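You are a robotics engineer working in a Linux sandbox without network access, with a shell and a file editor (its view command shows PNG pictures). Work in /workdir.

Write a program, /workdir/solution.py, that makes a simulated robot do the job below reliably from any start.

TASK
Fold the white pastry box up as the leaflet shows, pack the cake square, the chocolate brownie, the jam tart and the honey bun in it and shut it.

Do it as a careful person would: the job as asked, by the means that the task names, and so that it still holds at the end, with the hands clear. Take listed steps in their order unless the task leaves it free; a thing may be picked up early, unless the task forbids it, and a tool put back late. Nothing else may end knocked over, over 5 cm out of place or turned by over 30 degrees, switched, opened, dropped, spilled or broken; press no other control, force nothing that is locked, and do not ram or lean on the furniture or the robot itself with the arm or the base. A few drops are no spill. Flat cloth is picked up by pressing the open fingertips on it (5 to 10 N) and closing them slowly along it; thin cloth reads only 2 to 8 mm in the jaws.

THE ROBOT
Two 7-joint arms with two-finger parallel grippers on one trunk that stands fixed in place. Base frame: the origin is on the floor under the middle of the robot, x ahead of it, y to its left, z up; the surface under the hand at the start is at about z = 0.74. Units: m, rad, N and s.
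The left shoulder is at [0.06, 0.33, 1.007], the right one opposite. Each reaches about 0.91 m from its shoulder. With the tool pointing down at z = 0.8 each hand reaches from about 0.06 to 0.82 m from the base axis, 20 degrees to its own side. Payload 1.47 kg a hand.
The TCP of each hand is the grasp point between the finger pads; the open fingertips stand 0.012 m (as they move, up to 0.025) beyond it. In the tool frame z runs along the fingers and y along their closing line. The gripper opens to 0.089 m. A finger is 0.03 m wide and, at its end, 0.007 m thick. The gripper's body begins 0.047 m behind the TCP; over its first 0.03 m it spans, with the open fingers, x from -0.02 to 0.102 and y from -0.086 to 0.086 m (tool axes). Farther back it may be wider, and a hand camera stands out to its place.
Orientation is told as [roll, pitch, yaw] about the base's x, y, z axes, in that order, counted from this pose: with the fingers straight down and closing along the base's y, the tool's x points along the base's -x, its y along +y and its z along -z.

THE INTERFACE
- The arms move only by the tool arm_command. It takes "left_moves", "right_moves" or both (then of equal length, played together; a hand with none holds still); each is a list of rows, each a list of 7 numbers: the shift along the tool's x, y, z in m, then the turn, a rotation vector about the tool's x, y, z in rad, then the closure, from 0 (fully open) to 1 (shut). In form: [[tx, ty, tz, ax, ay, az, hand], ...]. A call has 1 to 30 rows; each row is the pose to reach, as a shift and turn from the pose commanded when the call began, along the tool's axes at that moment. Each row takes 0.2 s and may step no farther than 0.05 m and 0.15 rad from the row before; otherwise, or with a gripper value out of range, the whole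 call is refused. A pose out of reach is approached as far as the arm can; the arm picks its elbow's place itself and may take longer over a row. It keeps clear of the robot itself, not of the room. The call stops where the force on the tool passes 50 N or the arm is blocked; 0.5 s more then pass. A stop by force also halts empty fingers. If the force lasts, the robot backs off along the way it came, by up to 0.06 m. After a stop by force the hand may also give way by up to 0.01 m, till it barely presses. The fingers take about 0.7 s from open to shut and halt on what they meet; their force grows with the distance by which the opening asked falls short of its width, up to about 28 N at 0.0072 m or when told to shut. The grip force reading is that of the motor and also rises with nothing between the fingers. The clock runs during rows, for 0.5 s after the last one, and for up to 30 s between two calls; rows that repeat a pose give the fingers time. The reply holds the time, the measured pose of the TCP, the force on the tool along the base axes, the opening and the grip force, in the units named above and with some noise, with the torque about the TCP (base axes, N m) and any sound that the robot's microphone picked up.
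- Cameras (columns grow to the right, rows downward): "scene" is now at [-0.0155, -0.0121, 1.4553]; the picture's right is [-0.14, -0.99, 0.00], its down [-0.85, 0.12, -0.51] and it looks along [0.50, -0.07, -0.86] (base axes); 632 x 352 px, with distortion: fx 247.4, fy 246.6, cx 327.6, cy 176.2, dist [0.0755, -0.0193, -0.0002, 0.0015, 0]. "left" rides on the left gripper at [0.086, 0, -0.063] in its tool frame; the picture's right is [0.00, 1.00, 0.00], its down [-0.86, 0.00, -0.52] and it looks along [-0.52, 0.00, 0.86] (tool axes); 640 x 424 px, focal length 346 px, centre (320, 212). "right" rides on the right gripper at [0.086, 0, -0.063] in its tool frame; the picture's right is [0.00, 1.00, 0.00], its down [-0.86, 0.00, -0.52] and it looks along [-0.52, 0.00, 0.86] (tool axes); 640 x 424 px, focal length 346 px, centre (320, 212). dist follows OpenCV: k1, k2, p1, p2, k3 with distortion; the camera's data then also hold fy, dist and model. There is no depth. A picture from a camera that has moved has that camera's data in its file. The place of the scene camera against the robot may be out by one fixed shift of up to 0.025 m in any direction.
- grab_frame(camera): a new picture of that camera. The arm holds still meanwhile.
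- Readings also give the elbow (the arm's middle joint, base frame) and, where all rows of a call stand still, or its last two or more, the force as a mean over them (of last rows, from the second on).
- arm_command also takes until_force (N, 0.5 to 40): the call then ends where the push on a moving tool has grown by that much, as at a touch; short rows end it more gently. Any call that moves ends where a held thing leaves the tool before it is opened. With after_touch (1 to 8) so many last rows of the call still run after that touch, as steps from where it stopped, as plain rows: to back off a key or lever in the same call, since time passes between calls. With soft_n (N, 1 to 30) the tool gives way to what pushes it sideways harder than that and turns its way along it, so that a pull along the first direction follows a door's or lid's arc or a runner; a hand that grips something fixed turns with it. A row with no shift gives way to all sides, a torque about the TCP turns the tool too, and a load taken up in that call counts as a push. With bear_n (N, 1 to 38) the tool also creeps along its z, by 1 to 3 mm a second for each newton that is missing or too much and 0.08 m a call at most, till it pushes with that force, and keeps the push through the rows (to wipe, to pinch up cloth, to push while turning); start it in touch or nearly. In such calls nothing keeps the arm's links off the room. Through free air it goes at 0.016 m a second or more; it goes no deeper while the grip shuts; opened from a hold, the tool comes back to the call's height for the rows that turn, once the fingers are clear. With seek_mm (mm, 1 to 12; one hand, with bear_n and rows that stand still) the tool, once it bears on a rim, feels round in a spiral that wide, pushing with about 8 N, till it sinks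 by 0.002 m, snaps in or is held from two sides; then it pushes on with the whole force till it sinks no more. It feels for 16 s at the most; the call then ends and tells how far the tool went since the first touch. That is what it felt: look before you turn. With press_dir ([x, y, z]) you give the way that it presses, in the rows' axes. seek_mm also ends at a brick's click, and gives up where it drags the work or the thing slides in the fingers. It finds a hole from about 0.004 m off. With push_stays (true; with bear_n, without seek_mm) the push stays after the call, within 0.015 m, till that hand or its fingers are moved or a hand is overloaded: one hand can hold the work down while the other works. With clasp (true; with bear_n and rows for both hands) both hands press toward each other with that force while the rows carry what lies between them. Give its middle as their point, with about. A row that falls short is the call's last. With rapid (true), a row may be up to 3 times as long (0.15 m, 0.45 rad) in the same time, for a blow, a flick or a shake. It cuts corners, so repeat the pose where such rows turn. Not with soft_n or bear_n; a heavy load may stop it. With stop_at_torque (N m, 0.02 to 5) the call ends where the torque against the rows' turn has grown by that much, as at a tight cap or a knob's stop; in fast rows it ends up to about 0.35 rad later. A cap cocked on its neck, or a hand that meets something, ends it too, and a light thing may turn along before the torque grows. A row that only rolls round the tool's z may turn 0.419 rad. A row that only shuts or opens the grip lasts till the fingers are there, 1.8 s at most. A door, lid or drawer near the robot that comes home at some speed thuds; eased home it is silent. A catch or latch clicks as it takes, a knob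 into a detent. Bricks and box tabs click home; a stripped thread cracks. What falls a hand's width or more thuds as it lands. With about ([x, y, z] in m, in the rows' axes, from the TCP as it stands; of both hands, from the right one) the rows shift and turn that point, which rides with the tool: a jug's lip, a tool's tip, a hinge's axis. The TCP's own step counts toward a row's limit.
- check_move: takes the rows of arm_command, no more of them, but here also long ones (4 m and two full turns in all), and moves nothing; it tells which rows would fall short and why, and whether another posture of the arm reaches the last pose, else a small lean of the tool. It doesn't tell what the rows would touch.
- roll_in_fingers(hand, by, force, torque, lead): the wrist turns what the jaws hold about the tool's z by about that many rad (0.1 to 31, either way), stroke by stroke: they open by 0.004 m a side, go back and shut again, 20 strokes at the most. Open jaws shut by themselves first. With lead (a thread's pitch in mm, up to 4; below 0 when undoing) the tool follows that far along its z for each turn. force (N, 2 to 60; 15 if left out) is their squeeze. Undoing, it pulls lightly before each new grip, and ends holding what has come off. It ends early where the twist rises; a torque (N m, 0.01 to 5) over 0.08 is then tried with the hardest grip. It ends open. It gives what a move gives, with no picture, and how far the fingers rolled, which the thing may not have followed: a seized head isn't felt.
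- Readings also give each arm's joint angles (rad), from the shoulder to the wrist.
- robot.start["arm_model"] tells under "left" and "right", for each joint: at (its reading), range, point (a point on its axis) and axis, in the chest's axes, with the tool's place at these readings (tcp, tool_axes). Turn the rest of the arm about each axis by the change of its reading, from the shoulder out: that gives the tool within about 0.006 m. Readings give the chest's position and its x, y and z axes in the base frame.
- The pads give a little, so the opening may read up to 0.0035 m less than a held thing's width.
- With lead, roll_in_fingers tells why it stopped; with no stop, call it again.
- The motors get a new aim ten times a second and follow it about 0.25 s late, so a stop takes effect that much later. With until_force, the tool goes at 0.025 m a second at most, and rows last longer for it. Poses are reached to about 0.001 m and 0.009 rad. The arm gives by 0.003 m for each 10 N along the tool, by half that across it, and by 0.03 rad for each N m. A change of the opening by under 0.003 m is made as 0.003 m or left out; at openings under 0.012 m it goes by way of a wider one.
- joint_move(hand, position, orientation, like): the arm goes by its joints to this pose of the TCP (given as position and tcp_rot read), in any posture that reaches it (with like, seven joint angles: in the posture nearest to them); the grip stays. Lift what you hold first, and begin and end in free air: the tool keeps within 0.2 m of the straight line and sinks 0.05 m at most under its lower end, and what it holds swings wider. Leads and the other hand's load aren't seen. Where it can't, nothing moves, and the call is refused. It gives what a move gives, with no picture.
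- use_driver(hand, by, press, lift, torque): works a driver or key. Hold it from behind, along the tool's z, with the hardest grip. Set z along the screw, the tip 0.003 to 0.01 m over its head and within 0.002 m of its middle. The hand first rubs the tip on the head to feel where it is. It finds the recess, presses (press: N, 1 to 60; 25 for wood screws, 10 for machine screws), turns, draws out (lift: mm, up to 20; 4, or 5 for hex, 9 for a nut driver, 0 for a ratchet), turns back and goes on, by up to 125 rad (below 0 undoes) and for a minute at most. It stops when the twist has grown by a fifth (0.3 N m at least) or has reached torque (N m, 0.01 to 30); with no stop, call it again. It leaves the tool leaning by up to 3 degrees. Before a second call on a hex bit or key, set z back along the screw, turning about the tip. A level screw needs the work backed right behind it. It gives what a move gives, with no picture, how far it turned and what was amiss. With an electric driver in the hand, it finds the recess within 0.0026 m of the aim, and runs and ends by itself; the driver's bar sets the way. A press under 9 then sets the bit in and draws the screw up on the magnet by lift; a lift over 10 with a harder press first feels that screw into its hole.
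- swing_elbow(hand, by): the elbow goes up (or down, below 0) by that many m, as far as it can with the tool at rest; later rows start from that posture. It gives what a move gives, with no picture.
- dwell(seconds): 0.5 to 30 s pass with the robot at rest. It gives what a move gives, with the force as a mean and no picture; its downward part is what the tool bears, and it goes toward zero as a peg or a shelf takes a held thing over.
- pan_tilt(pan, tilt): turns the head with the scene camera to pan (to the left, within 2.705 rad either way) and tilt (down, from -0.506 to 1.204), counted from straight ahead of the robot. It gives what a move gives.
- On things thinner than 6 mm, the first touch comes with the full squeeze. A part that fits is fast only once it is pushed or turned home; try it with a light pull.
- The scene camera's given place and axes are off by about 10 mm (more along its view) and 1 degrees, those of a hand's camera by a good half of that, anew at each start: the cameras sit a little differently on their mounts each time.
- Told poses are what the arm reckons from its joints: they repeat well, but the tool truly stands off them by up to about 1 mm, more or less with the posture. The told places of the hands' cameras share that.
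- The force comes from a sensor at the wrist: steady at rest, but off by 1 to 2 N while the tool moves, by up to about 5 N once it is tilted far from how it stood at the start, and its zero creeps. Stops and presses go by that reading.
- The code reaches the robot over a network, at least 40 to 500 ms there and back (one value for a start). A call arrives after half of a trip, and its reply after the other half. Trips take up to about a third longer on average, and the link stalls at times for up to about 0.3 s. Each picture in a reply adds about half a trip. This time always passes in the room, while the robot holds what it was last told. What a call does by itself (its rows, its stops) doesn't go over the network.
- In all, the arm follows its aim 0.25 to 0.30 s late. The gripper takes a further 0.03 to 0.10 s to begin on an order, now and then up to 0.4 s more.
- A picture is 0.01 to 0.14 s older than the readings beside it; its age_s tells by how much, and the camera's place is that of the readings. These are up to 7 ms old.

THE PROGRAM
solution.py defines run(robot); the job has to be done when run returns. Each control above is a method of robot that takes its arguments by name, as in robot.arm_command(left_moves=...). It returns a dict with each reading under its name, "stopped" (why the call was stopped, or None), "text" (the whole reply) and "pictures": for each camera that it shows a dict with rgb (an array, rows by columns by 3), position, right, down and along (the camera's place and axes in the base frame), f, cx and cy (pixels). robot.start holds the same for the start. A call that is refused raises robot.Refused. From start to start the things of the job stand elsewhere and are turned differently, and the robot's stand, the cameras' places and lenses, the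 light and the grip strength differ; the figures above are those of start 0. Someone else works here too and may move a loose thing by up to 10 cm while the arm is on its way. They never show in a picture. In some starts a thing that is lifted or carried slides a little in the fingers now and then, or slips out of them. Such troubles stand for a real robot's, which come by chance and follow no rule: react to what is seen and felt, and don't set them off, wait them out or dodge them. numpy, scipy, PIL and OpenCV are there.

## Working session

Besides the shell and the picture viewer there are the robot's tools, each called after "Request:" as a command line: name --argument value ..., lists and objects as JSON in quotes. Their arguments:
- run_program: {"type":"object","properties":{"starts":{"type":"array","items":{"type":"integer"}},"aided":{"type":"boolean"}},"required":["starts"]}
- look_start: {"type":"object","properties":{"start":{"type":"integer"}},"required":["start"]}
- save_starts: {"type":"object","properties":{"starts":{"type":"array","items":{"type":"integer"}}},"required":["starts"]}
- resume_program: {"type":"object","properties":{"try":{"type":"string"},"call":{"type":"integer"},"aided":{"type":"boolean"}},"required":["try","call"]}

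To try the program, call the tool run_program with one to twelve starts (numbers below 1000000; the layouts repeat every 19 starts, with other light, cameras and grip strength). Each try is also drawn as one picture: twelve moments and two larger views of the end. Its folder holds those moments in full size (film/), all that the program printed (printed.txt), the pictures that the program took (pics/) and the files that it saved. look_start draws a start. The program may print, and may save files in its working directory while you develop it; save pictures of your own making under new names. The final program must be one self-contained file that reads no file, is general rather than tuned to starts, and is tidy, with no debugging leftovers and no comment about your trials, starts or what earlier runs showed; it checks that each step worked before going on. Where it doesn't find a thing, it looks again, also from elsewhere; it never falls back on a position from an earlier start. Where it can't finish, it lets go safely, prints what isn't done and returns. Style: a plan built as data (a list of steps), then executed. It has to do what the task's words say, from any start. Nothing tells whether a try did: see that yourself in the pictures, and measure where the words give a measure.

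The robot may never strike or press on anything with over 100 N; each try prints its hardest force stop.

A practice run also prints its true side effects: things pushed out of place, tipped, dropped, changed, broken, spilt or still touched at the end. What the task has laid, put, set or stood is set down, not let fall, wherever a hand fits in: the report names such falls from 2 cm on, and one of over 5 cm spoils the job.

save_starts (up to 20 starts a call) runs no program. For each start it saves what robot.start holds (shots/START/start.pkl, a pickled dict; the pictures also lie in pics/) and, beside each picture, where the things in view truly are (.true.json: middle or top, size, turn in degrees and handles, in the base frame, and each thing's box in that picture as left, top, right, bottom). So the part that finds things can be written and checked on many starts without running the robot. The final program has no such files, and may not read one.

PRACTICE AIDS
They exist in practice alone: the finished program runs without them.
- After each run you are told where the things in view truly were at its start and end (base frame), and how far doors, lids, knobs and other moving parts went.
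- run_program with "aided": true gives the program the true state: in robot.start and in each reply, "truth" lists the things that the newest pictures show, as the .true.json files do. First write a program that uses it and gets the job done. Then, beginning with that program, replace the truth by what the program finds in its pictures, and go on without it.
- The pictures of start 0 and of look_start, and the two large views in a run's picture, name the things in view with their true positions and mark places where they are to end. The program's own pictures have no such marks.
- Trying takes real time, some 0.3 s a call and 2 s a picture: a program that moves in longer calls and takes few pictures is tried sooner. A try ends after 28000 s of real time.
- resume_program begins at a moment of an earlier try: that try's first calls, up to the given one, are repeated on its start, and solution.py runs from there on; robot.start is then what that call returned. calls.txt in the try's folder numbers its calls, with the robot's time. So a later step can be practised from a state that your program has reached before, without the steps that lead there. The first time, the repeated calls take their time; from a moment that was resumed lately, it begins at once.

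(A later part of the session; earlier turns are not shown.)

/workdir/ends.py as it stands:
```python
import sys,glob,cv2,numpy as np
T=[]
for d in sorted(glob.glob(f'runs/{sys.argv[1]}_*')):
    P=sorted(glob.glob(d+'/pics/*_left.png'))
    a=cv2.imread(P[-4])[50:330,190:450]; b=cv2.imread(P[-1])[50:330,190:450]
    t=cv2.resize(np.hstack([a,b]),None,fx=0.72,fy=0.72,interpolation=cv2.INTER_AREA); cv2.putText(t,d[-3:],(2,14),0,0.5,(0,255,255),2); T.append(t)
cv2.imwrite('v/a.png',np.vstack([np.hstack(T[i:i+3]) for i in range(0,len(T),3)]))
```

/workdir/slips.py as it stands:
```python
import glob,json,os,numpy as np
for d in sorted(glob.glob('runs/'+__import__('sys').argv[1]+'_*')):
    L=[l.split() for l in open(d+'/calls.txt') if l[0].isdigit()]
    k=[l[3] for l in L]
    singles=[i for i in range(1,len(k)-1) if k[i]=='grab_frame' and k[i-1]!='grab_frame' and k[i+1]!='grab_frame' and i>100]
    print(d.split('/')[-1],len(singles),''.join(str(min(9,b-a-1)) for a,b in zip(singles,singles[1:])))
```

```bash
cd /workdir && cmp solution.py final_v5.py && echo same && wc -l solution.py && diff final_v4.py final_v5.py; ls
```

```text
same
1615 solution.py
29a30,33
> class OutOfReach(Failed):
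>     """An arm fell short of a pose."""
> 
> 
194c198
<                 raise Failed("a pose was out of reach")
---
>                 raise OutOfReach("a pose was out of reach")
761a766,771
>     def look(self, **viewpoints):
>         """Pictures of the hands' cameras, from as near to these poses as the arms reach."""
>         with suppress(OutOfReach):
>             self.arms.travel(**viewpoints)
>         return [self.view(hand) for hand in viewpoints]
> 
825c835,837
<     over, views = Frame(np.clip(job.box.x - 30, 340, 440), job.box.y, 0), []
---
>     x = np.clip(job.box.x - 30, 340, 440)
>     within_left_reach = np.interp(x, (340, 440), (-280, -205))
>     over, views = Frame(x, max(job.box.y, within_left_reach), 0), []
827,829c839,840
<         job.arms.travel(**{hand: viewpoint(over, (0, y, 0), slanted(hand) if yaw == 90 else upright(OWN_SIDE[hand] * yaw), 330)
<                            for hand, y in (("left", 60), ("right", -170))})
<         views += [job.view(hand) for hand in HANDS]
---
>         views += job.look(**{hand: viewpoint(over, (0, y, 0), slanted(hand) if yaw == 90 else upright(OWN_SIDE[hand] * yaw), 330)
>                              for hand, y in (("left", 60), ("right", -170))})
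836,838c847,848
<     job.arms.travel(left=viewpoint(over, (20, 300, 0), slanted("left"), 400))
<     job.edge, seen = find_wood_edge(views + [job.view("left")], state, np.arange(170, box.x - 60),
<                                     box.y + np.arange(-420, 440, 8), True)
---
>     beside = job.look(left=viewpoint(over, (20, 300, 0), slanted("left"), 400))
>     job.edge, seen = find_wood_edge(views + beside, state, np.arange(170, box.x - 60), box.y + np.arange(-420, 440, 8), True)
850,851c860
<         job.arms.travel(left=viewpoint(ROOM, (job.edge.x + x, job.box.y + y, 0), slanted("left"), distance))
<         view = job.view("left")
---
>         view, = job.look(left=viewpoint(ROOM, (job.edge.x + x, job.box.y + y, 0), slanted("left"), distance))
1517,1518c1526
<         job.arms.travel(left=viewpoint(job.box, (x, 60, 0), slanted("left"), 330))
<         views.append(job.view("left"))
---
>         views += job.look(left=viewpoint(job.box, (x, 60, 0), slanted("left"), 330))
__pycache__
cl.py
dev.py
e_.py
ed.py
ends.py
eset.py
etest.py
ex.py
f2.py
f3.py
f4.py
final_v1.py
final_v2.py
final_v3.py
final_v4.py
final_v5.py
fp.py
geom.py
lay.py
lf
lg
lib.py
main.py
mk
mont
old
peek.py
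pics
pset.py
ptest.py
rect.py
runs
sheet.py
shots
sim.py
slips.py
solution.py
src
src_v3
start0
t1.py
t10.py
t11.py
t12.py
t13.py
t14.py
t15.py
t16.py
t17.py
t18.py
t19.py
t2.py
t20.py
t21.py
t22.py
t23.py
t24.py
t25.py
t3.py
t4.py
t5.py
t6.py
t7.py
t8.py
t9.py
v
vt.py
```

Request:
run_program --starts '[149,168,187]'

```text
start 149: the program ran to its end; ended at 572 s after 287 calls; force stops 0; side effects: none; picture: runs/093_start149/film.png
truly, at the start (base frame, m): white pastry box middle [0.382, -0.308, 0.741], turned -179.0 degrees; cake square middle [0.516, -0.019, 0.752], turned -152.0 degrees; white pastry box inside top [0.382, -0.309, 0.743], turned -179.0 degrees; chocolate brownie middle [0.312, 0.067, 0.751], turned 11.0 degrees; jam tart middle [0.401, -0.049, 0.75], turned 17.0 degrees; honey bun middle [0.344, 0.178, 0.752], turned 13.0 degrees; t-shirt leaflet middle [0.689, 0.25, 0.873], turned -90.0 degrees; folded yellow t-shirt middle [0.36, 0.351, 0.77], turned -89.0 degrees; folded pink t-shirt middle [0.366, 0.357, 0.75], turned -91.0 degrees; white pastry box front wall middle [0.379, -0.196, 0.741], turned to -0.0 degrees (shut 90.0, open 0.0); white pastry box wall top middle [0.378, -0.168, 0.741], turned to -0.0 degrees (shut 90.0, open 0.0); white pastry box left front ear middle [0.485, -0.193, 0.741], turned to -0.0 degrees (shut 90.0, open 0.0); white pastry box inner wall middle [0.378, -0.141, 0.741], turned to 0.0 degrees (shut 90.0, open 0.0); white pastry box left side middle [0.488, -0.305, 0.741], turned to 0.0 degrees (shut 90.0, open 0.0); white pastry box right front ear middle [0.273, -0.198, 0.741], turned to -0.0 degrees (shut 90.0, open 0.0); box leaflet middle [0.636, -0.354, 0.873], turned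 -87.0 degrees
truly, at the end (base frame, m): white pastry box inside top [0.383, 0.001, 0.743], turned -180.0 degrees; white pastry box wall top middle [0.383, 0.086, 0.79], turned to 91.1 degrees (shut 90.0, open 0.0); white pastry box lid middle [0.383, -0.005, 0.79], turned to 93.1 degrees (shut 90.0, open 0.0); white pastry box lid flap middle [0.383, 0.077, 0.769], turned to 86.6 degrees (shut 90.0, open 0.0); white pastry box inner wall middle [0.383, 0.082, 0.766], turned to 88.1 degrees (shut 90.0, open 0.0); white pastry box front wall middle [0.383, 0.089, 0.766], turned to 89.4 degrees (shut 90.0, open 0.0); white pastry box left lid wing middle [0.46, -0.002, 0.771], turned to 90.2 degrees (shut 90.0, open 0.0); white pastry box right lid wing middle [0.306, -0.002, 0.771], turned to 91.0 degrees (shut 90.0, open 0.0); white pastry box left side middle [0.464, 0.002, 0.766], turned to 89.9 degrees (shut 90.0, open 0.0); white pastry box right side middle [0.302, 0.002, 0.766], turned to 91.0 degrees (shut 90.0, open 0.0); white pastry box back wall middle [0.383, -0.085, 0.766], turned to 87.4 degrees (shut 90.0, open 0.0); folded yellow t-shirt middle [0.36, 0.351, 0.77], turned -89.0 degrees; folded pink t-shirt middle [0.366, 0.357, 0.75], turned -91.0 degrees; box leaflet middle [0.636, -0.354, 0.873], turned -87.0 degrees; t-shirt leaflet middle [0.689, 0.25, 0.873], turned -90.0 degrees
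truly, parts that move: white pastry box front wall turns from 90 (shut) to 0 (open) degrees: -0 at the start, -0 to 91.8 on the way, 89.4 at the end; white pastry box wall top turns from 90 (shut) to 0 (open) degrees: -0 at the start, -0 to 98 on the way, 91.1 at the end; white pastry box left front ear turns from 90 (shut) to 0 (open) degrees: -0 at the start, -12.5 to 172 on the way, 89.6 at the end; white pastry box inner wall turns from 90 (shut) to 0 (open) degrees: 0 at the start, 0 to 105.5 on the way, 88.1 at the end; white pastry box left side turns from 90 (shut) to 0 (open) degrees: 0 at the start, 0 to 140.6 on the way, 89.9 at the end; white pastry box right front ear turns from 90 (shut) to 0 (open) degrees: -0 at the start, -2.8 to 172 on the way, 89.6 at the end; white pastry box lid turns from 90 (shut) to 0 (open) degrees: 0 at the start, -1.9 to 93.1 on the way, 93.1 at the end; white pastry box back wall turns from 90 (shut) to 0 (open) degrees: -0 at the start, -3.1 to 90.8 on the way, 87.4 at the end

start 168: the program ran to its end; ended at 570 s after 277 calls; force stops 1, the hardest at 50 N; side effects: none; picture: runs/093_start168/film.png
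truly, at the start (base frame, m): white pastry box middle [0.382, -0.308, 0.741], turned -179.0 degrees; cake square middle [0.516, -0.019, 0.752], turned -152.0 degrees; white pastry box inside top [0.382, -0.309, 0.743], turned -179.0 degrees; chocolate brownie middle [0.312, 0.067, 0.751], turned 11.0 degrees; jam tart middle [0.401, -0.049, 0.75], turned 17.0 degrees; honey bun middle [0.344, 0.178, 0.752], turned 13.0 degrees; white pastry box front wall middle [0.379, -0.196, 0.741], turned to -0.0 degrees (shut 90.0, open 0.0); white pastry box wall top middle [0.378, -0.168, 0.741], turned to -0.0 degrees (shut 90.0, open 0.0); white pastry box right side middle [0.276, -0.31, 0.741], turned to 0.0 degrees (shut 90.0, open 0.0); white pastry box left side middle [0.488, -0.305, 0.741], turned to 0.0 degrees (shut 90.0, open 0.0); white pastry box right front ear middle [0.273, -0.198, 0.741], turned to -0.0 degrees (shut 90.0, open 0.0); white pastry box inner wall middle [0.378, -0.141, 0.741], turned to 0.0 degrees (shut 90.0, open 0.0); white pastry box left front ear middle [0.485, -0.193, 0.741], turned to -0.0 degrees (shut 90.0, open 0.0); white pastry box back wall middle [0.385, -0.419, 0.741], turned to -0.0 degrees (shut 90.0, open 0.0); box leaflet middle [0.636, -0.354, 0.873], turned -87.0 degrees; white pastry box right back ear middle [0.279, -0.421, 0.741], turned to 0.0 degrees (shut 90.0, open 0.0)
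truly, at the end (base frame, m): white pastry box inside top [0.384, 0.002, 0.743], turned -180.0 degrees; white pastry box wall top middle [0.383, 0.087, 0.791], turned to 90.0 degrees (shut 90.0, open 0.0); white pastry box lid middle [0.384, -0.004, 0.79], turned to 93.2 degrees (shut 90.0, open 0.0); white pastry box lid flap middle [0.383, 0.079, 0.769], turned to 86.5 degrees (shut 90.0, open 0.0); white pastry box inner wall middle [0.383, 0.083, 0.766], turned to 89.2 degrees (shut 90.0, open 0.0); white pastry box front wall middle [0.383, 0.09, 0.766], turned to 89.4 degrees (shut 90.0, open 0.0); white pastry box left lid wing middle [0.461, 0.0, 0.771], turned to 90.7 degrees (shut 90.0, open 0.0); white pastry box right lid wing middle [0.307, -0.001, 0.77], turned to 90.8 degrees (shut 90.0, open 0.0); white pastry box left side middle [0.465, 0.004, 0.766], turned to 90.5 degrees (shut 90.0, open 0.0); white pastry box right side middle [0.303, 0.003, 0.766], turned to 91.2 degrees (shut 90.0, open 0.0); white pastry box back wall middle [0.385, -0.084, 0.766], turned to 87.5 degrees (shut 90.0, open 0.0); folded yellow t-shirt middle [0.36, 0.351, 0.77], turned -89.0 degrees; folded pink t-shirt middle [0.366, 0.357, 0.75], turned -91.0 degrees; box leaflet middle [0.636, -0.354, 0.873], turned -87.0 degrees; t-shirt leaflet middle [0.689, 0.25, 0.873], turned -90.0 degrees
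truly, parts that move: white pastry box front wall turns from 90 (shut) to 0 (open) degrees: -0 at the start, -0.1 to 91.8 on the way, 89.4 at the end; white pastry box wall top turns from 90 (shut) to 0 (open) degrees: -0 at the start, -0 to 98 on the way, 90 at the end; white pastry box right side turns from 90 (shut) to 0 (open) degrees: 0 at the start, 0 to 136.8 on the way, 91.2 at the end; white pastry box left side turns from 90 (shut) to 0 (open) degrees: 0 at the start, 0 to 140.6 on the way, 90.5 at the end; white pastry box right front ear turns from 90 (shut) to 0 (open) degrees: -0 at the start, -3 to 172 on the way, 89.6 at the end; white pastry box inner wall turns from 90 (shut) to 0 (open) degrees: 0 at the start, 0 to 110.5 on the way, 89.2 at the end; white pastry box left front ear turns from 90 (shut) to 0 (open) degrees: -0 at the start, -12.6 to 172 on the way, 89.6 at the end; white pastry box back wall turns from 90 (shut) to 0 (open) degrees: -0 at the start, -0 to 91.2 on the way, 87.5 at the end

start 187: the program ran to its end; ended at 558 s after 267 calls; force stops 0; side effects: none; picture: runs/093_start187/film.png
truly, at the start (base frame, m): white pastry box middle [0.382, -0.308, 0.741], turned -179.0 degrees; cake square middle [0.516, -0.019, 0.752], turned -152.0 degrees; white pastry box inside top [0.382, -0.309, 0.743], turned -179.0 degrees; chocolate brownie middle [0.312, 0.067, 0.751], turned 11.0 degrees; jam tart middle [0.401, -0.049, 0.75], turned 17.0 degrees; honey bun middle [0.344, 0.178, 0.752], turned 13.0 degrees; box leaflet middle [0.636, -0.354, 0.873], turned -87.0 degrees; white pastry box left side middle [0.488, -0.305, 0.741], turned to 0.0 degrees (shut 90.0, open 0.0); white pastry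 box left back ear middle [0.49, -0.416, 0.741], turned to 0.0 degrees (shut 90.0, open 0.0); white pastry box left front ear middle [0.485, -0.193, 0.741], turned to -0.0 degrees (shut 90.0, open 0.0); white pastry box back wall middle [0.384, -0.419, 0.741], turned to -0.0 degrees (shut 90.0, open 0.0); white pastry box front wall middle [0.379, -0.196, 0.741], turned to -0.0 degrees (shut 90.0, open 0.0); white pastry box left lid wing middle [0.483, -0.526, 0.741], turned to 0.0 degrees (shut 90.0, open 0.0); white pastry box wall top middle [0.378, -0.169, 0.741], turned to -0.0 degrees (shut 90.0, open 0.0); t-shirt leaflet middle [0.689, 0.25, 0.873], turned -90.0 degrees; white pastry box inner wall middle [0.378, -0.141, 0.741], turned to 0.0 degrees (shut 90.0, open 0.0)
truly, at the end (base frame, m): white pastry box inside top [0.386, 0.003, 0.743], turned -180.0 degrees; white pastry box wall top middle [0.386, 0.088, 0.791], turned to 89.0 degrees (shut 90.0, open 0.0); white pastry box lid middle [0.386, -0.002, 0.789], turned to 93.8 degrees (shut 90.0, open 0.0); white pastry box lid flap middle [0.386, 0.08, 0.767], turned to 85.9 degrees (shut 90.0, open 0.0); white pastry box inner wall middle [0.386, 0.084, 0.766], turned to 90.2 degrees (shut 90.0, open 0.0); white pastry box front wall middle [0.386, 0.092, 0.766], turned to 89.4 degrees (shut 90.0, open 0.0); white pastry box right lid wing middle [0.309, 0.0, 0.77], turned to 90.8 degrees (shut 90.0, open 0.0); white pastry box left lid wing middle [0.463, 0.001, 0.77], turned to 90.8 degrees (shut 90.0, open 0.0); white pastry box right side middle [0.305, 0.004, 0.766], turned to 90.2 degrees (shut 90.0, open 0.0); white pastry box left side middle [0.468, 0.005, 0.766], turned to 89.8 degrees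 (shut 90.0, open 0.0); white pastry box back wall middle [0.387, -0.083, 0.766], turned to 87.5 degrees (shut 90.0, open 0.0); folded yellow t-shirt middle [0.36, 0.351, 0.77], turned -89.0 degrees; folded pink t-shirt middle [0.366, 0.356, 0.75], turned -91.0 degrees; box leaflet middle [0.636, -0.354, 0.873], turned -87.0 degrees; t-shirt leaflet middle [0.689, 0.25, 0.873], turned -90.0 degrees
truly, parts that move: white pastry box left side turns from 90 (shut) to 0 (open) degrees: 0 at the start, 0 to 142.1 on the way, 89.8 at the end; white pastry box left back ear turns from 90 (shut) to 0 (open) degrees: 0 at the start, -16.1 to 172 on the way, 89.4 at the end; white pastry box left front ear turns from 90 (shut) to 0 (open) degrees: -0 at the start, -16.1 to 172 on the way, 89.6 at the end; white pastry box back wall turns from 90 (shut) to 0 (open) degrees: -0 at the start, -1 to 91.3 on the way, 87.5 at the end; white pastry box front wall turns from 90 (shut) to 0 (open) degrees: -0 at the start, -0 to 92.6 on the way, 89.4 at the end; white pastry box left lid wing turns from 90 (shut) to 0 (open) degrees: 0 at the start, 0 to 172 on the way, 90.8 at the end; white pastry box wall top turns from 90 (shut) to 0 (open) degrees: -0 at the start, -0 to 98.5 on the way, 89 at the end; white pastry box inner wall turns from 90 (shut) to 0 (open) degrees: 0 at the start, 0 to 110.5 on the way, 90.2 at the end
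```

```bash
cd /workdir && python ends.py 093; python slips.py 093; for d in runs/093_*; do echo $d; cat $d/printed.txt; done
```

```text
093_start149 21 13131131312131311313
093_start168 23 1413113131131311221313
093_start187 20 1313113131131311313
runs/093_start149
runs/093_start168
runs/093_start187
```

View /workdir/v/a.png

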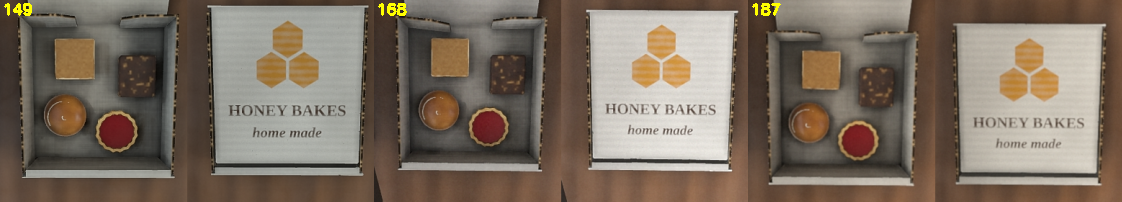

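Request:
run_program --starts '[153,154,155,156,157,159,161,162,163,164,165,167]'

```text
start 153: the program ran to its end; ended at 567 s after 290 calls; force stops 0; side effects: none; picture: runs/094_start153/film.png
truly, at the start (base frame, m): white pastry box middle [0.439, -0.166, 0.741], turned 164.0 degrees; cake square middle [0.362, 0.241, 0.752], turned 145.0 degrees; white pastry box inside top [0.439, -0.167, 0.743], turned 164.0 degrees; chocolate brownie middle [0.438, 0.163, 0.751], turned -160.0 degrees; jam tart middle [0.544, 0.113, 0.75], turned -88.0 degrees; honey bun middle [0.319, 0.035, 0.752], turned 121.0 degrees; folded yellow t-shirt middle [0.41, 0.401, 0.77], turned -89.0 degrees; white pastry box right side middle [0.337, -0.136, 0.741], turned to 0.0 degrees (shut 90.0, open 0.0); white pastry box right front ear middle [0.369, -0.028, 0.741], turned to -0.0 degrees (shut 90.0, open 0.0); white pastry box front wall middle [0.47, -0.059, 0.741], turned to -0.0 degrees (shut 90.0, open 0.0); white pastry box wall top middle [0.478, -0.032, 0.741], turned to -0.0 degrees (shut 90.0, open 0.0); folded pink t-shirt middle [0.416, 0.406, 0.75], turned -91.0 degrees; white pastry box inner wall middle [0.486, -0.006, 0.741], turned to 0.0 degrees (shut 90.0, open 0.0); white pastry box right back ear middle [0.307, -0.243, 0.741], turned to 0.0 degrees (shut 90.0, open 0.0); white pastry box back wall middle [0.408, -0.273, 0.741], turned to -0.0 degrees (shut 90.0, open 0.0); white pastry box left side middle [0.541, -0.195, 0.741], turned to 0.0 degrees (shut 90.0, open 0.0)
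truly, at the end (base frame, m): white pastry box inside top [0.42, 0.0, 0.743], turned -180.0 degrees; white pastry box wall top middle [0.42, 0.086, 0.791], turned to 89.5 degrees (shut 90.0, open 0.0); white pastry box lid middle [0.42, -0.005, 0.789], turned to 93.2 degrees (shut 90.0, open 0.0); white pastry box lid flap middle [0.42, 0.077, 0.768], turned to 86.5 degrees (shut 90.0, open 0.0); white pastry box inner wall middle [0.42, 0.082, 0.766], turned to 89.7 degrees (shut 90.0, open 0.0); white pastry box front wall middle [0.42, 0.089, 0.766], turned to 89.4 degrees (shut 90.0, open 0.0); white pastry box right lid wing middle [0.344, -0.002, 0.77], turned to 90.6 degrees (shut 90.0, open 0.0); white pastry box left lid wing middle [0.497, -0.002, 0.77], turned to 90.4 degrees (shut 90.0, open 0.0); white pastry box right side middle [0.339, 0.002, 0.766], turned to 91.0 degrees (shut 90.0, open 0.0); white pastry box left side middle [0.502, 0.002, 0.766], turned to 89.8 degrees (shut 90.0, open 0.0); white pastry box back wall middle [0.421, -0.085, 0.766], turned to 87.5 degrees (shut 90.0, open 0.0); box leaflet middle [0.701, -0.24, 0.873], turned -86.0 degrees; folded yellow t-shirt middle [0.41, 0.401, 0.77], turned -89.0 degrees; folded pink t-shirt middle [0.416, 0.406, 0.75], turned -91.0 degrees; t-shirt leaflet middle [0.739, 0.3, 0.873], turned -90.0 degrees
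truly, parts that move: white pastry box right side turns from 90 (shut) to 0 (open) degrees: 0 at the start, 0 to 137.2 on the way, 91 at the end; white pastry box right front ear turns from 90 (shut) to 0 (open) degrees: -0 at the start, -3.5 to 172 on the way, 89.6 at the end; white pastry box front wall turns from 90 (shut) to 0 (open) degrees: -0 at the start, -0 to 92.7 on the way, 89.4 at the end; white pastry box wall top turns from 90 (shut) to 0 (open) degrees: -0 at the start, -0 to 98.3 on the way, 89.5 at the end; white pastry box inner wall turns from 90 (shut) to 0 (open) degrees: 0 at the start, 0 to 109.7 on the way, 89.7 at the end; white pastry box right back ear turns from 90 (shut) to 0 (open) degrees: 0 at the start, -5 to 172 on the way, 89.8 at the end; white pastry box back wall turns from 90 (shut) to 0 (open) degrees: -0 at the start, -0 to 91.4 on the way, 87.5 at the end; white pastry box left side turns from 90 (shut) to 0 (open) degrees: 0 at the start, 0 to 140.5 on the way, 89.8 at the end

start 154: the program ran to its end; ended at 385 s after 169 calls; force stops 1, the hardest at 53 N; side effects: none; picture: runs/094_start154/film.png
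truly, at the start (base frame, m): white pastry box middle [0.454, -0.206, 0.741], turned 171.0 degrees; cake square middle [0.641, 0.042, 0.752], turned 146.0 degrees; white pastry box inside top [0.454, -0.208, 0.743], turned 171.0 degrees; chocolate brownie middle [0.492, 0.086, 0.751], turned 179.0 degrees; jam tart middle [0.361, 0.242, 0.75], turned -45.0 degrees; honey bun middle [0.342, 0.079, 0.752], turned 29.0 degrees; white pastry box inner wall middle [0.482, -0.041, 0.741], turned to 0.0 degrees (shut 90.0, open 0.0); white pastry box right side middle [0.35, -0.188, 0.741], turned to 0.0 degrees (shut 90.0, open 0.0); white pastry box front wall middle [0.473, -0.096, 0.741], turned to -0.0 degrees (shut 90.0, open 0.0); white pastry box wall top middle [0.477, -0.069, 0.741], turned to -0.0 degrees (shut 90.0, open 0.0); white pastry box right front ear middle [0.368, -0.077, 0.741], turned to -0.0 degrees (shut 90.0, open 0.0); white pastry box back wall middle [0.436, -0.316, 0.741], turned to -0.0 degrees (shut 90.0, open 0.0); white pastry box left side middle [0.559, -0.223, 0.741], turned to 0.0 degrees (shut 90.0, open 0.0); white pastry box right back ear middle [0.332, -0.298, 0.741], turned to 0.0 degrees (shut 90.0, open 0.0); box leaflet middle [0.696, -0.241, 0.873], turned -95.0 degrees; white pastry box left front ear middle [0.577, -0.112, 0.741], turned to -0.0 degrees (shut 90.0, open 0.0)
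truly, at the end (base frame, m): white pastry box middle [0.315, -0.37, 0.744], turned -81.0 degrees; cake square middle [0.641, 0.042, 0.752], turned 146.0 degrees; white pastry box inside top [0.317, -0.37, 0.745], turned -81.0 degrees; chocolate brownie middle [0.492, 0.086, 0.751], turned 179.0 degrees; jam tart middle [0.361, 0.242, 0.75], turned -45.0 degrees; honey bun middle [0.342, 0.079, 0.752], turned 29.0 degrees; white pastry box left back ear middle [0.388, -0.297, 0.772], turned to 90.8 degrees (shut 90.0, open 0.0); white pastry box inner wall middle [0.214, -0.387, 0.807], turned to 24.7 degrees (shut 90.0, open 0.0); white pastry box right back ear middle [0.414, -0.417, 0.773], turned to 78.5 degrees (shut 90.0, open 0.0); white pastry box left side middle [0.302, -0.284, 0.768], turned to 77.3 degrees (shut 90.0, open 0.0); white pastry box right side middle [0.33, -0.457, 0.767], turned to 73.4 degrees (shut 90.0, open 0.0); white pastry box left front ear middle [0.224, -0.326, 0.776], turned to 88.7 degrees (shut 90.0, open 0.0); white pastry box right front ear middle [0.243, -0.444, 0.777], turned to 87.2 degrees (shut 90.0, open 0.0); white pastry box back wall middle [0.425, -0.352, 0.742], turned to 2.6 degrees (shut 90.0, open 0.0); white pastry box wall top middle [0.198, -0.39, 0.785], turned to 56.5 degrees (shut 90.0, open 0.0); white pastry box front wall middle [0.213, -0.387, 0.764], turned to 46.0 degrees (shut 90.0, open 0.0)
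truly, parts that move: white pastry box inner wall turns from 90 (shut) to 0 (open) degrees: 0 at the start, 0 to 52.8 on the way, 24.7 at the end; white pastry box right side turns from 90 (shut) to 0 (open) degrees: 0 at the start, 0 to 136.9 on the way, 73.4 at the end; white pastry box front wall turns from 90 (shut) to 0 (open) degrees: -0 at the start, -0 to 93.1 on the way, 46 at the end; white pastry box wall top turns from 90 (shut) to 0 (open) degrees: -0 at the start, -0 to 101.9 on the way, 56.5 at the end; white pastry box right front ear turns from 90 (shut) to 0 (open) degrees: -0 at the start, -3.2 to 172 on the way, 87.2 at the end; white pastry box back wall turns from 90 (shut) to 0 (open) degrees: -0 at the start, -0 to 23.9 on the way, 2.6 at the end; white pastry box left side turns from 90 (shut) to 0 (open) degrees: 0 at the start, 0 to 141.3 on the way, 77.3 at the end; white pastry box right back ear turns from 90 (shut) to 0 (open) degrees: 0 at the start, -4.9 to 172 on the way, 78.5 at the end
Could not roll the inner wall over the ears: the box is not to be made out. Not done: roll the inner wall over the ears; raise the back wall; fold the lid's wings and flap; square the wings; pack the cake square; pack the chocolate brownie; pack the jam tart; pack the honey bun; slide the box to the middle; shut the lid

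start 155: the program ran to its end; ended at 781 s after 379 calls; force stops 0; side effects: bake brownie broken; picture: runs/094_start155/film.png
truly, at the start (base frame, m): white pastry box middle [0.426, -0.116, 0.741], turned 166.0 degrees; cake square middle [0.445, 0.227, 0.752], turned 149.0 degrees; white pastry box inside top [0.426, -0.118, 0.743], turned 166.0 degrees; chocolate brownie middle [0.33, 0.243, 0.751], turned -156.0 degrees; jam tart middle [0.348, 0.153, 0.75], turned -22.0 degrees; honey bun middle [0.578, 0.166, 0.752], turned 25.0 degrees; white pastry box front wall middle [0.453, -0.008, 0.741], turned to -0.0 degrees (shut 90.0, open 0.0); white pastry box left side middle [0.53, -0.141, 0.741], turned to 0.0 degrees (shut 90.0, open 0.0); white pastry box wall top middle [0.459, 0.019, 0.741], turned to -0.0 degrees (shut 90.0, open 0.0); white pastry box left front ear middle [0.556, -0.032, 0.741], turned to -0.0 degrees (shut 90.0, open 0.0); white pastry box right side middle [0.323, -0.091, 0.741], turned to 0.0 degrees (shut 90.0, open 0.0); white pastry box inner wall middle [0.465, 0.046, 0.741], turned to 0.0 degrees (shut 90.0, open 0.0); white pastry box back wall middle [0.4, -0.224, 0.741], turned to -0.0 degrees (shut 90.0, open 0.0); white pastry box right front ear middle [0.35, 0.018, 0.741], turned to -0.0 degrees (shut 90.0, open 0.0); white pastry box left back ear middle [0.503, -0.248, 0.741], turned to 0.0 degrees (shut 90.0, open 0.0); box leaflet middle [0.691, -0.234, 0.873], turned -93.0 degrees
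truly, at the end (base frame, m): white pastry box inside top [0.42, 0.003, 0.743], turned 180.0 degrees; white pastry box wall top middle [0.42, 0.088, 0.791], turned to 88.8 degrees (shut 90.0, open 0.0); white pastry box lid middle [0.42, -0.003, 0.789], turned to 93.4 degrees (shut 90.0, open 0.0); white pastry box lid flap middle [0.42, 0.08, 0.768], turned to 86.3 degrees (shut 90.0, open 0.0); white pastry box inner wall middle [0.42, 0.084, 0.766], turned to 90.3 degrees (shut 90.0, open 0.0); white pastry box front wall middle [0.42, 0.091, 0.766], turned to 89.4 degrees (shut 90.0, open 0.0); white pastry box left lid wing middle [0.497, 0.0, 0.77], turned to 91.7 degrees (shut 90.0, open 0.0); white pastry box right lid wing middle [0.344, 0.0, 0.77], turned to 91.6 degrees (shut 90.0, open 0.0); white pastry box right side middle [0.339, 0.004, 0.766], turned to 91.0 degrees (shut 90.0, open 0.0); white pastry box left side middle [0.502, 0.004, 0.766], turned to 90.1 degrees (shut 90.0, open 0.0); white pastry box back wall middle [0.42, -0.083, 0.766], turned to 87.5 degrees (shut 90.0, open 0.0); box leaflet middle [0.691, -0.234, 0.873], turned -93.0 degrees
truly, parts that move: white pastry box front wall turns from 90 (shut) to 0 (open) degrees: -0 at the start, -0 to 93.8 on the way, 89.4 at the end; white pastry box left side turns from 90 (shut) to 0 (open) degrees: 0 at the start, 0 to 139.8 on the way, 90.1 at the end; white pastry box wall top turns from 90 (shut) to 0 (open) degrees: -0 at the start, -0 to 98.5 on the way, 88.8 at the end; white pastry box left front ear turns from 90 (shut) to 0 (open) degrees: -0 at the start, -10.9 to 172 on the way, 89.6 at the end; white pastry box right side turns from 90 (shut) to 0 (open) degrees: 0 at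 the start, 0 to 137.1 on the way, 91 at the end; white pastry box inner wall turns from 90 (shut) to 0 (open) degrees: 0 at the start, 0 to 110.5 on the way, 90.3 at the end; white pastry box back wall turns from 90 (shut) to 0 (open) degrees: -0 at the start, -0 to 91.4 on the way, 87.5 at the end; white pastry box right front ear turns from 90 (shut) to 0 (open) degrees: -0 at the start, -3.5 to 172 on the way, 89.6 at the end

start 156: the program ran to its end; ended at 633 s after 284 calls; force stops 1, the hardest at 50 N; side effects: none; picture: runs/094_start156/film.png
truly, at the start (base frame, m): white pastry box middle [0.393, -0.148, 0.741], turned 168.0 degrees; cake square middle [0.411, 0.146, 0.752], turned -46.0 degrees; white pastry box inside top [0.393, -0.15, 0.743], turned 168.0 degrees; chocolate brownie middle [0.524, 0.178, 0.751], turned -121.0 degrees; jam tart middle [0.329, 0.177, 0.75], turned 116.0 degrees; honey bun middle [0.257, 0.083, 0.752], turned 36.0 degrees; box leaflet middle [0.66, -0.187, 0.873], turned -91.0 degrees; white pastry box left side middle [0.497, -0.171, 0.741], turned to 0.0 degrees (shut 90.0, open 0.0); white pastry box left front ear middle [0.521, -0.061, 0.741], turned to -0.0 degrees (shut 90.0, open 0.0); white pastry box front wall middle [0.417, -0.039, 0.741], turned to -0.0 degrees (shut 90.0, open 0.0); white pastry box wall top middle [0.423, -0.012, 0.741], turned to -0.0 degrees (shut 90.0, open 0.0); white pastry box inner wall middle [0.429, 0.015, 0.741], turned to 0.0 degrees (shut 90.0, open 0.0); white pastry box left back ear middle [0.473, -0.279, 0.741], turned to 0.0 degrees (shut 90.0, open 0.0); white pastry box back wall middle [0.369, -0.257, 0.741], turned to -0.0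 degrees (shut 90.0, open 0.0); white pastry box right side middle [0.29, -0.125, 0.741], turned to 0.0 degrees (shut 90.0, open 0.0); white pastry box right front ear middle [0.314, -0.015, 0.741], turned to -0.0 degrees (shut 90.0, open 0.0)
truly, at the end (base frame, m): white pastry box inside top [0.421, 0.003, 0.743], turned -180.0 degrees; white pastry box wall top middle [0.421, 0.088, 0.791], turned to 90.2 degrees (shut 90.0, open 0.0); white pastry box lid middle [0.421, -0.002, 0.789], turned to 93.4 degrees (shut 90.0, open 0.0); white pastry box lid flap middle [0.421, 0.08, 0.768], turned to 86.3 degrees (shut 90.0, open 0.0); white pastry box inner wall middle [0.421, 0.084, 0.766], turned to 88.9 degrees (shut 90.0, open 0.0); white pastry box front wall middle [0.421, 0.092, 0.766], turned to 89.4 degrees (shut 90.0, open 0.0); white pastry box left lid wing middle [0.498, 0.001, 0.77], turned to 92.2 degrees (shut 90.0, open 0.0); white pastry box right lid wing middle [0.345, 0.0, 0.77], turned to 92.3 degrees (shut 90.0, open 0.0); white pastry box left side middle [0.503, 0.005, 0.766], turned to 90.2 degrees (shut 90.0, open 0.0); white pastry box right side middle [0.34, 0.004, 0.766], turned to 91.1 degrees (shut 90.0, open 0.0); white pastry box back wall middle [0.422, -0.083, 0.766], turned to 87.5 degrees (shut 90.0, open 0.0); box leaflet middle [0.66, -0.187, 0.873], turned -91.0 degrees; t-shirt leaflet middle [0.689, 0.35, 0.873], turned -90.0 degrees
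truly, parts that move: white pastry box left side turns from 90 (shut) to 0 (open) degrees: 0 at the start, 0 to 141.2 on the way, 90.2 at the end; white pastry box left front ear turns from 90 (shut) to 0 (open) degrees: -0 at the start, -13.7 to 172 on the way, 89.6 at the end; white pastry box front wall turns from 90 (shut) to 0 (open) degrees: -0 at the start, -0.1 to 94 on the way, 89.4 at the end; white pastry box wall top turns from 90 (shut) to 0 (open) degrees: -0 at the start, -0 to 98.3 on the way, 90.2 at the end; white pastry box inner wall turns from 90 (shut) to 0 (open) degrees: 0 at the start, 0 to 110.2 on the way, 88.9 at the end; white pastry box left back ear turns from 90 (shut) to 0 (open) degrees: 0 at the start, -13.7 to 172 on the way, 89.8 at the end; white pastry box back wall turns from 90 (shut) to 0 (open) degrees: -0 at the start, -0.9 to 91.3 on the way, 87.5 at the end; white pastry box right side turns from 90 (shut) to 0 (open) degrees: 0 at the start, 0 to 137.5 on the way, 91.1 at the end

start 157: the program ran to its end; ended at 603 s after 290 calls; force stops 1, the hardest at 50 N; side effects: none; picture: runs/094_start157/film.png
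truly, at the start (base frame, m): white pastry box middle [0.375, -0.214, 0.741], turned 179.0 degrees; cake square middle [0.36, 0.121, 0.752], turned 99.0 degrees; white pastry box inside top [0.375, -0.215, 0.743], turned 179.0 degrees; chocolate brownie middle [0.517, 0.07, 0.751], turned -48.0 degrees; jam tart middle [0.524, 0.187, 0.75], turned -27.0 degrees; honey bun middle [0.266, 0.071, 0.752], turned -99.0 degrees; white pastry box left side middle [0.482, -0.216, 0.741], turned to 0.0 degrees (shut 90.0, open 0.0); white pastry box left front ear middle [0.483, -0.103, 0.741], turned to -0.0 degrees (shut 90.0, open 0.0); white pastry box front wall middle [0.377, -0.102, 0.741], turned to -0.0 degrees (shut 90.0, open 0.0); folded yellow t-shirt middle [0.36, 0.351, 0.77], turned -89.0 degrees; white pastry box wall top middle [0.378, -0.074, 0.741], turned to -0.0 degrees (shut 90.0, open 0.0); white pastry box inner wall middle [0.378, -0.047, 0.741], turned to 0.0 degrees (shut 90.0, open 0.0); folded pink t-shirt middle [0.366, 0.357, 0.75], turned -91.0 degrees; box leaflet middle [0.656, -0.287, 0.873], turned -94.0 degrees; white pastry box left back ear middle [0.479, -0.326, 0.741], turned to 0.0 degrees (shut 90.0, open 0.0); white pastry box right side middle [0.269, -0.212, 0.741], turned to 0.0 degrees (shut 90.0, open 0.0)
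truly, at the end (base frame, m): white pastry box inside top [0.42, 0.001, 0.743], turned 180.0 degrees; white pastry box wall top middle [0.42, 0.086, 0.791], turned to 87.4 degrees (shut 90.0, open 0.0); white pastry box lid middle [0.42, -0.004, 0.789], turned to 93.5 degrees (shut 90.0, open 0.0); white pastry box lid flap middle [0.42, 0.078, 0.768], turned to 86.2 degrees (shut 90.0, open 0.0); white pastry box inner wall middle [0.42, 0.082, 0.767], turned to 91.8 degrees (shut 90.0, open 0.0); white pastry box front wall middle [0.42, 0.089, 0.766], turned to 89.4 degrees (shut 90.0, open 0.0); white pastry box right lid wing middle [0.343, -0.001, 0.77], turned to 91.1 degrees (shut 90.0, open 0.0); white pastry box left lid wing middle [0.496, -0.002, 0.77], turned to 90.7 degrees (shut 90.0, open 0.0); white pastry box right side middle [0.339, 0.003, 0.766], turned to 91.2 degrees (shut 90.0, open 0.0); white pastry box left side middle [0.501, 0.002, 0.766], turned to 89.9 degrees (shut 90.0, open 0.0); white pastry box back wall middle [0.419, -0.085, 0.766], turned to 87.5 degrees (shut 90.0, open 0.0); box leaflet middle [0.656, -0.287, 0.873], turned -94.0 degrees; t-shirt leaflet middle [0.689, 0.25, 0.873], turned -90.0 degrees; folded yellow t-shirt middle [0.36, 0.351, 0.77], turned -89.0 degrees; folded pink t-shirt middle [0.366, 0.357, 0.75], turned -91.0 degrees
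truly, parts that move: white pastry box left side turns from 90 (shut) to 0 (open) degrees: 0 at the start, 0 to 141.9 on the way, 89.9 at the end; white pastry box left front ear turns from 90 (shut) to 0 (open) degrees: -0 at the start, -15.7 to 172 on the way, 89.6 at the end; white pastry box front wall turns from 90 (shut) to 0 (open) degrees: -0 at the start, -0 to 93 on the way, 89.4 at the end; white pastry box wall top turns from 90 (shut) to 0 (open) degrees: -0 at the start, -0 to 98.2 on the way, 87.4 at the end; white pastry box inner wall turns from 90 (shut) to 0 (open) degrees: 0 at the start, 0 to 109.9 on the way, 91.8 at the end; white pastry box left back ear turns from 90 (shut) to 0 (open) degrees: 0 at the start, -15.7 to 172 on the way, 89.4 at the end; white pastry box right side turns from 90 (shut) to 0 (open) degrees: 0 at the start, 0 to 137.1 on the way, 91.2 at the end; white pastry box lid turns from 90 (shut) to 0 (open) degrees: 0 at the start, -2.1 to 93.5 on the way, 93.5 at the end

start 159: the program ran to its end; ended at 642 s after 283 calls; force stops 0; side effects: none; picture: runs/094_start159/film.png
truly, at the start (base frame, m): white pastry box middle [0.52, -0.183, 0.741], turned 169.0 degrees; cake square middle [0.488, 0.128, 0.752], turned 4.0 degrees; white pastry box inside top [0.52, -0.185, 0.743], turned 169.0 degrees; chocolate brownie middle [0.372, 0.099, 0.751], turned -98.0 degrees; jam tart middle [0.594, 0.082, 0.75], turned 118.0 degrees; honey bun middle [0.348, -0.048, 0.752], turned 18.0 degrees; box leaflet middle [0.749, -0.304, 0.873], turned -95.0 degrees; white pastry box left back ear middle [0.603, -0.313, 0.741], turned to 0.0 degrees (shut 90.0, open 0.0); white pastry box back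 wall middle [0.499, -0.293, 0.741], turned to -0.0 degrees (shut 90.0, open 0.0); white pastry box left side middle [0.624, -0.204, 0.741], turned to 0.0 degrees (shut 90.0, open 0.0); white pastry box left lid wing middle [0.572, -0.418, 0.741], turned to 0.0 degrees (shut 90.0, open 0.0); white pastry box lid middle [0.478, -0.397, 0.741], turned to 0.0 degrees (shut 90.0, open 0.0); white pastry box right back ear middle [0.395, -0.272, 0.741], turned to 0.0 degrees (shut 90.0, open 0.0); white pastry box right side middle [0.416, -0.163, 0.741], turned to 0.0 degrees (shut 90.0, open 0.0); white pastry box right lid wing middle [0.383, -0.381, 0.741], turned to 0.0 degrees (shut 90.0, open 0.0); white pastry box left front ear middle [0.646, -0.094, 0.741], turned to -0.0 degrees (shut 90.0, open 0.0)
truly, at the end (base frame, m): white pastry box inside top [0.42, 0.004, 0.743], turned -179.0 degrees; white pastry box wall top middle [0.419, 0.089, 0.791], turned to 88.4 degrees (shut 90.0, open 0.0); white pastry box lid middle [0.42, -0.001, 0.789], turned to 93.4 degrees (shut 90.0, open 0.0); white pastry box lid flap middle [0.42, 0.081, 0.768], turned to 86.3 degrees (shut 90.0, open 0.0); white pastry box inner wall middle [0.42, 0.086, 0.767], turned to 90.7 degrees (shut 90.0, open 0.0); white pastry box front wall middle [0.419, 0.093, 0.766], turned to 89.4 degrees (shut 90.0, open 0.0); white pastry box right lid wing middle [0.344, 0.001, 0.77], turned to 91.7 degrees (shut 90.0, open 0.0); white pastry box left lid wing middle [0.497, 0.002, 0.77], turned to 91.8 degrees (shut 90.0, open 0.0); white pastry box right side middle [0.338, 0.005, 0.766], turned to 89.4 degrees (shut 90.0, open 0.0); white pastry box left side middle [0.502, 0.007, 0.766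], turned to 89.8 degrees (shut 90.0, open 0.0); white pastry box back wall middle [0.421, -0.082, 0.766], turned to 87.5 degrees (shut 90.0, open 0.0); folded yellow t-shirt middle [0.46, 0.351, 0.77], turned -89.0 degrees; folded pink t-shirt middle [0.466, 0.357, 0.75], turned -91.0 degrees; box leaflet middle [0.749, -0.304, 0.873], turned -95.0 degrees; t-shirt leaflet middle [0.789, 0.25, 0.873], turned -90.0 degrees
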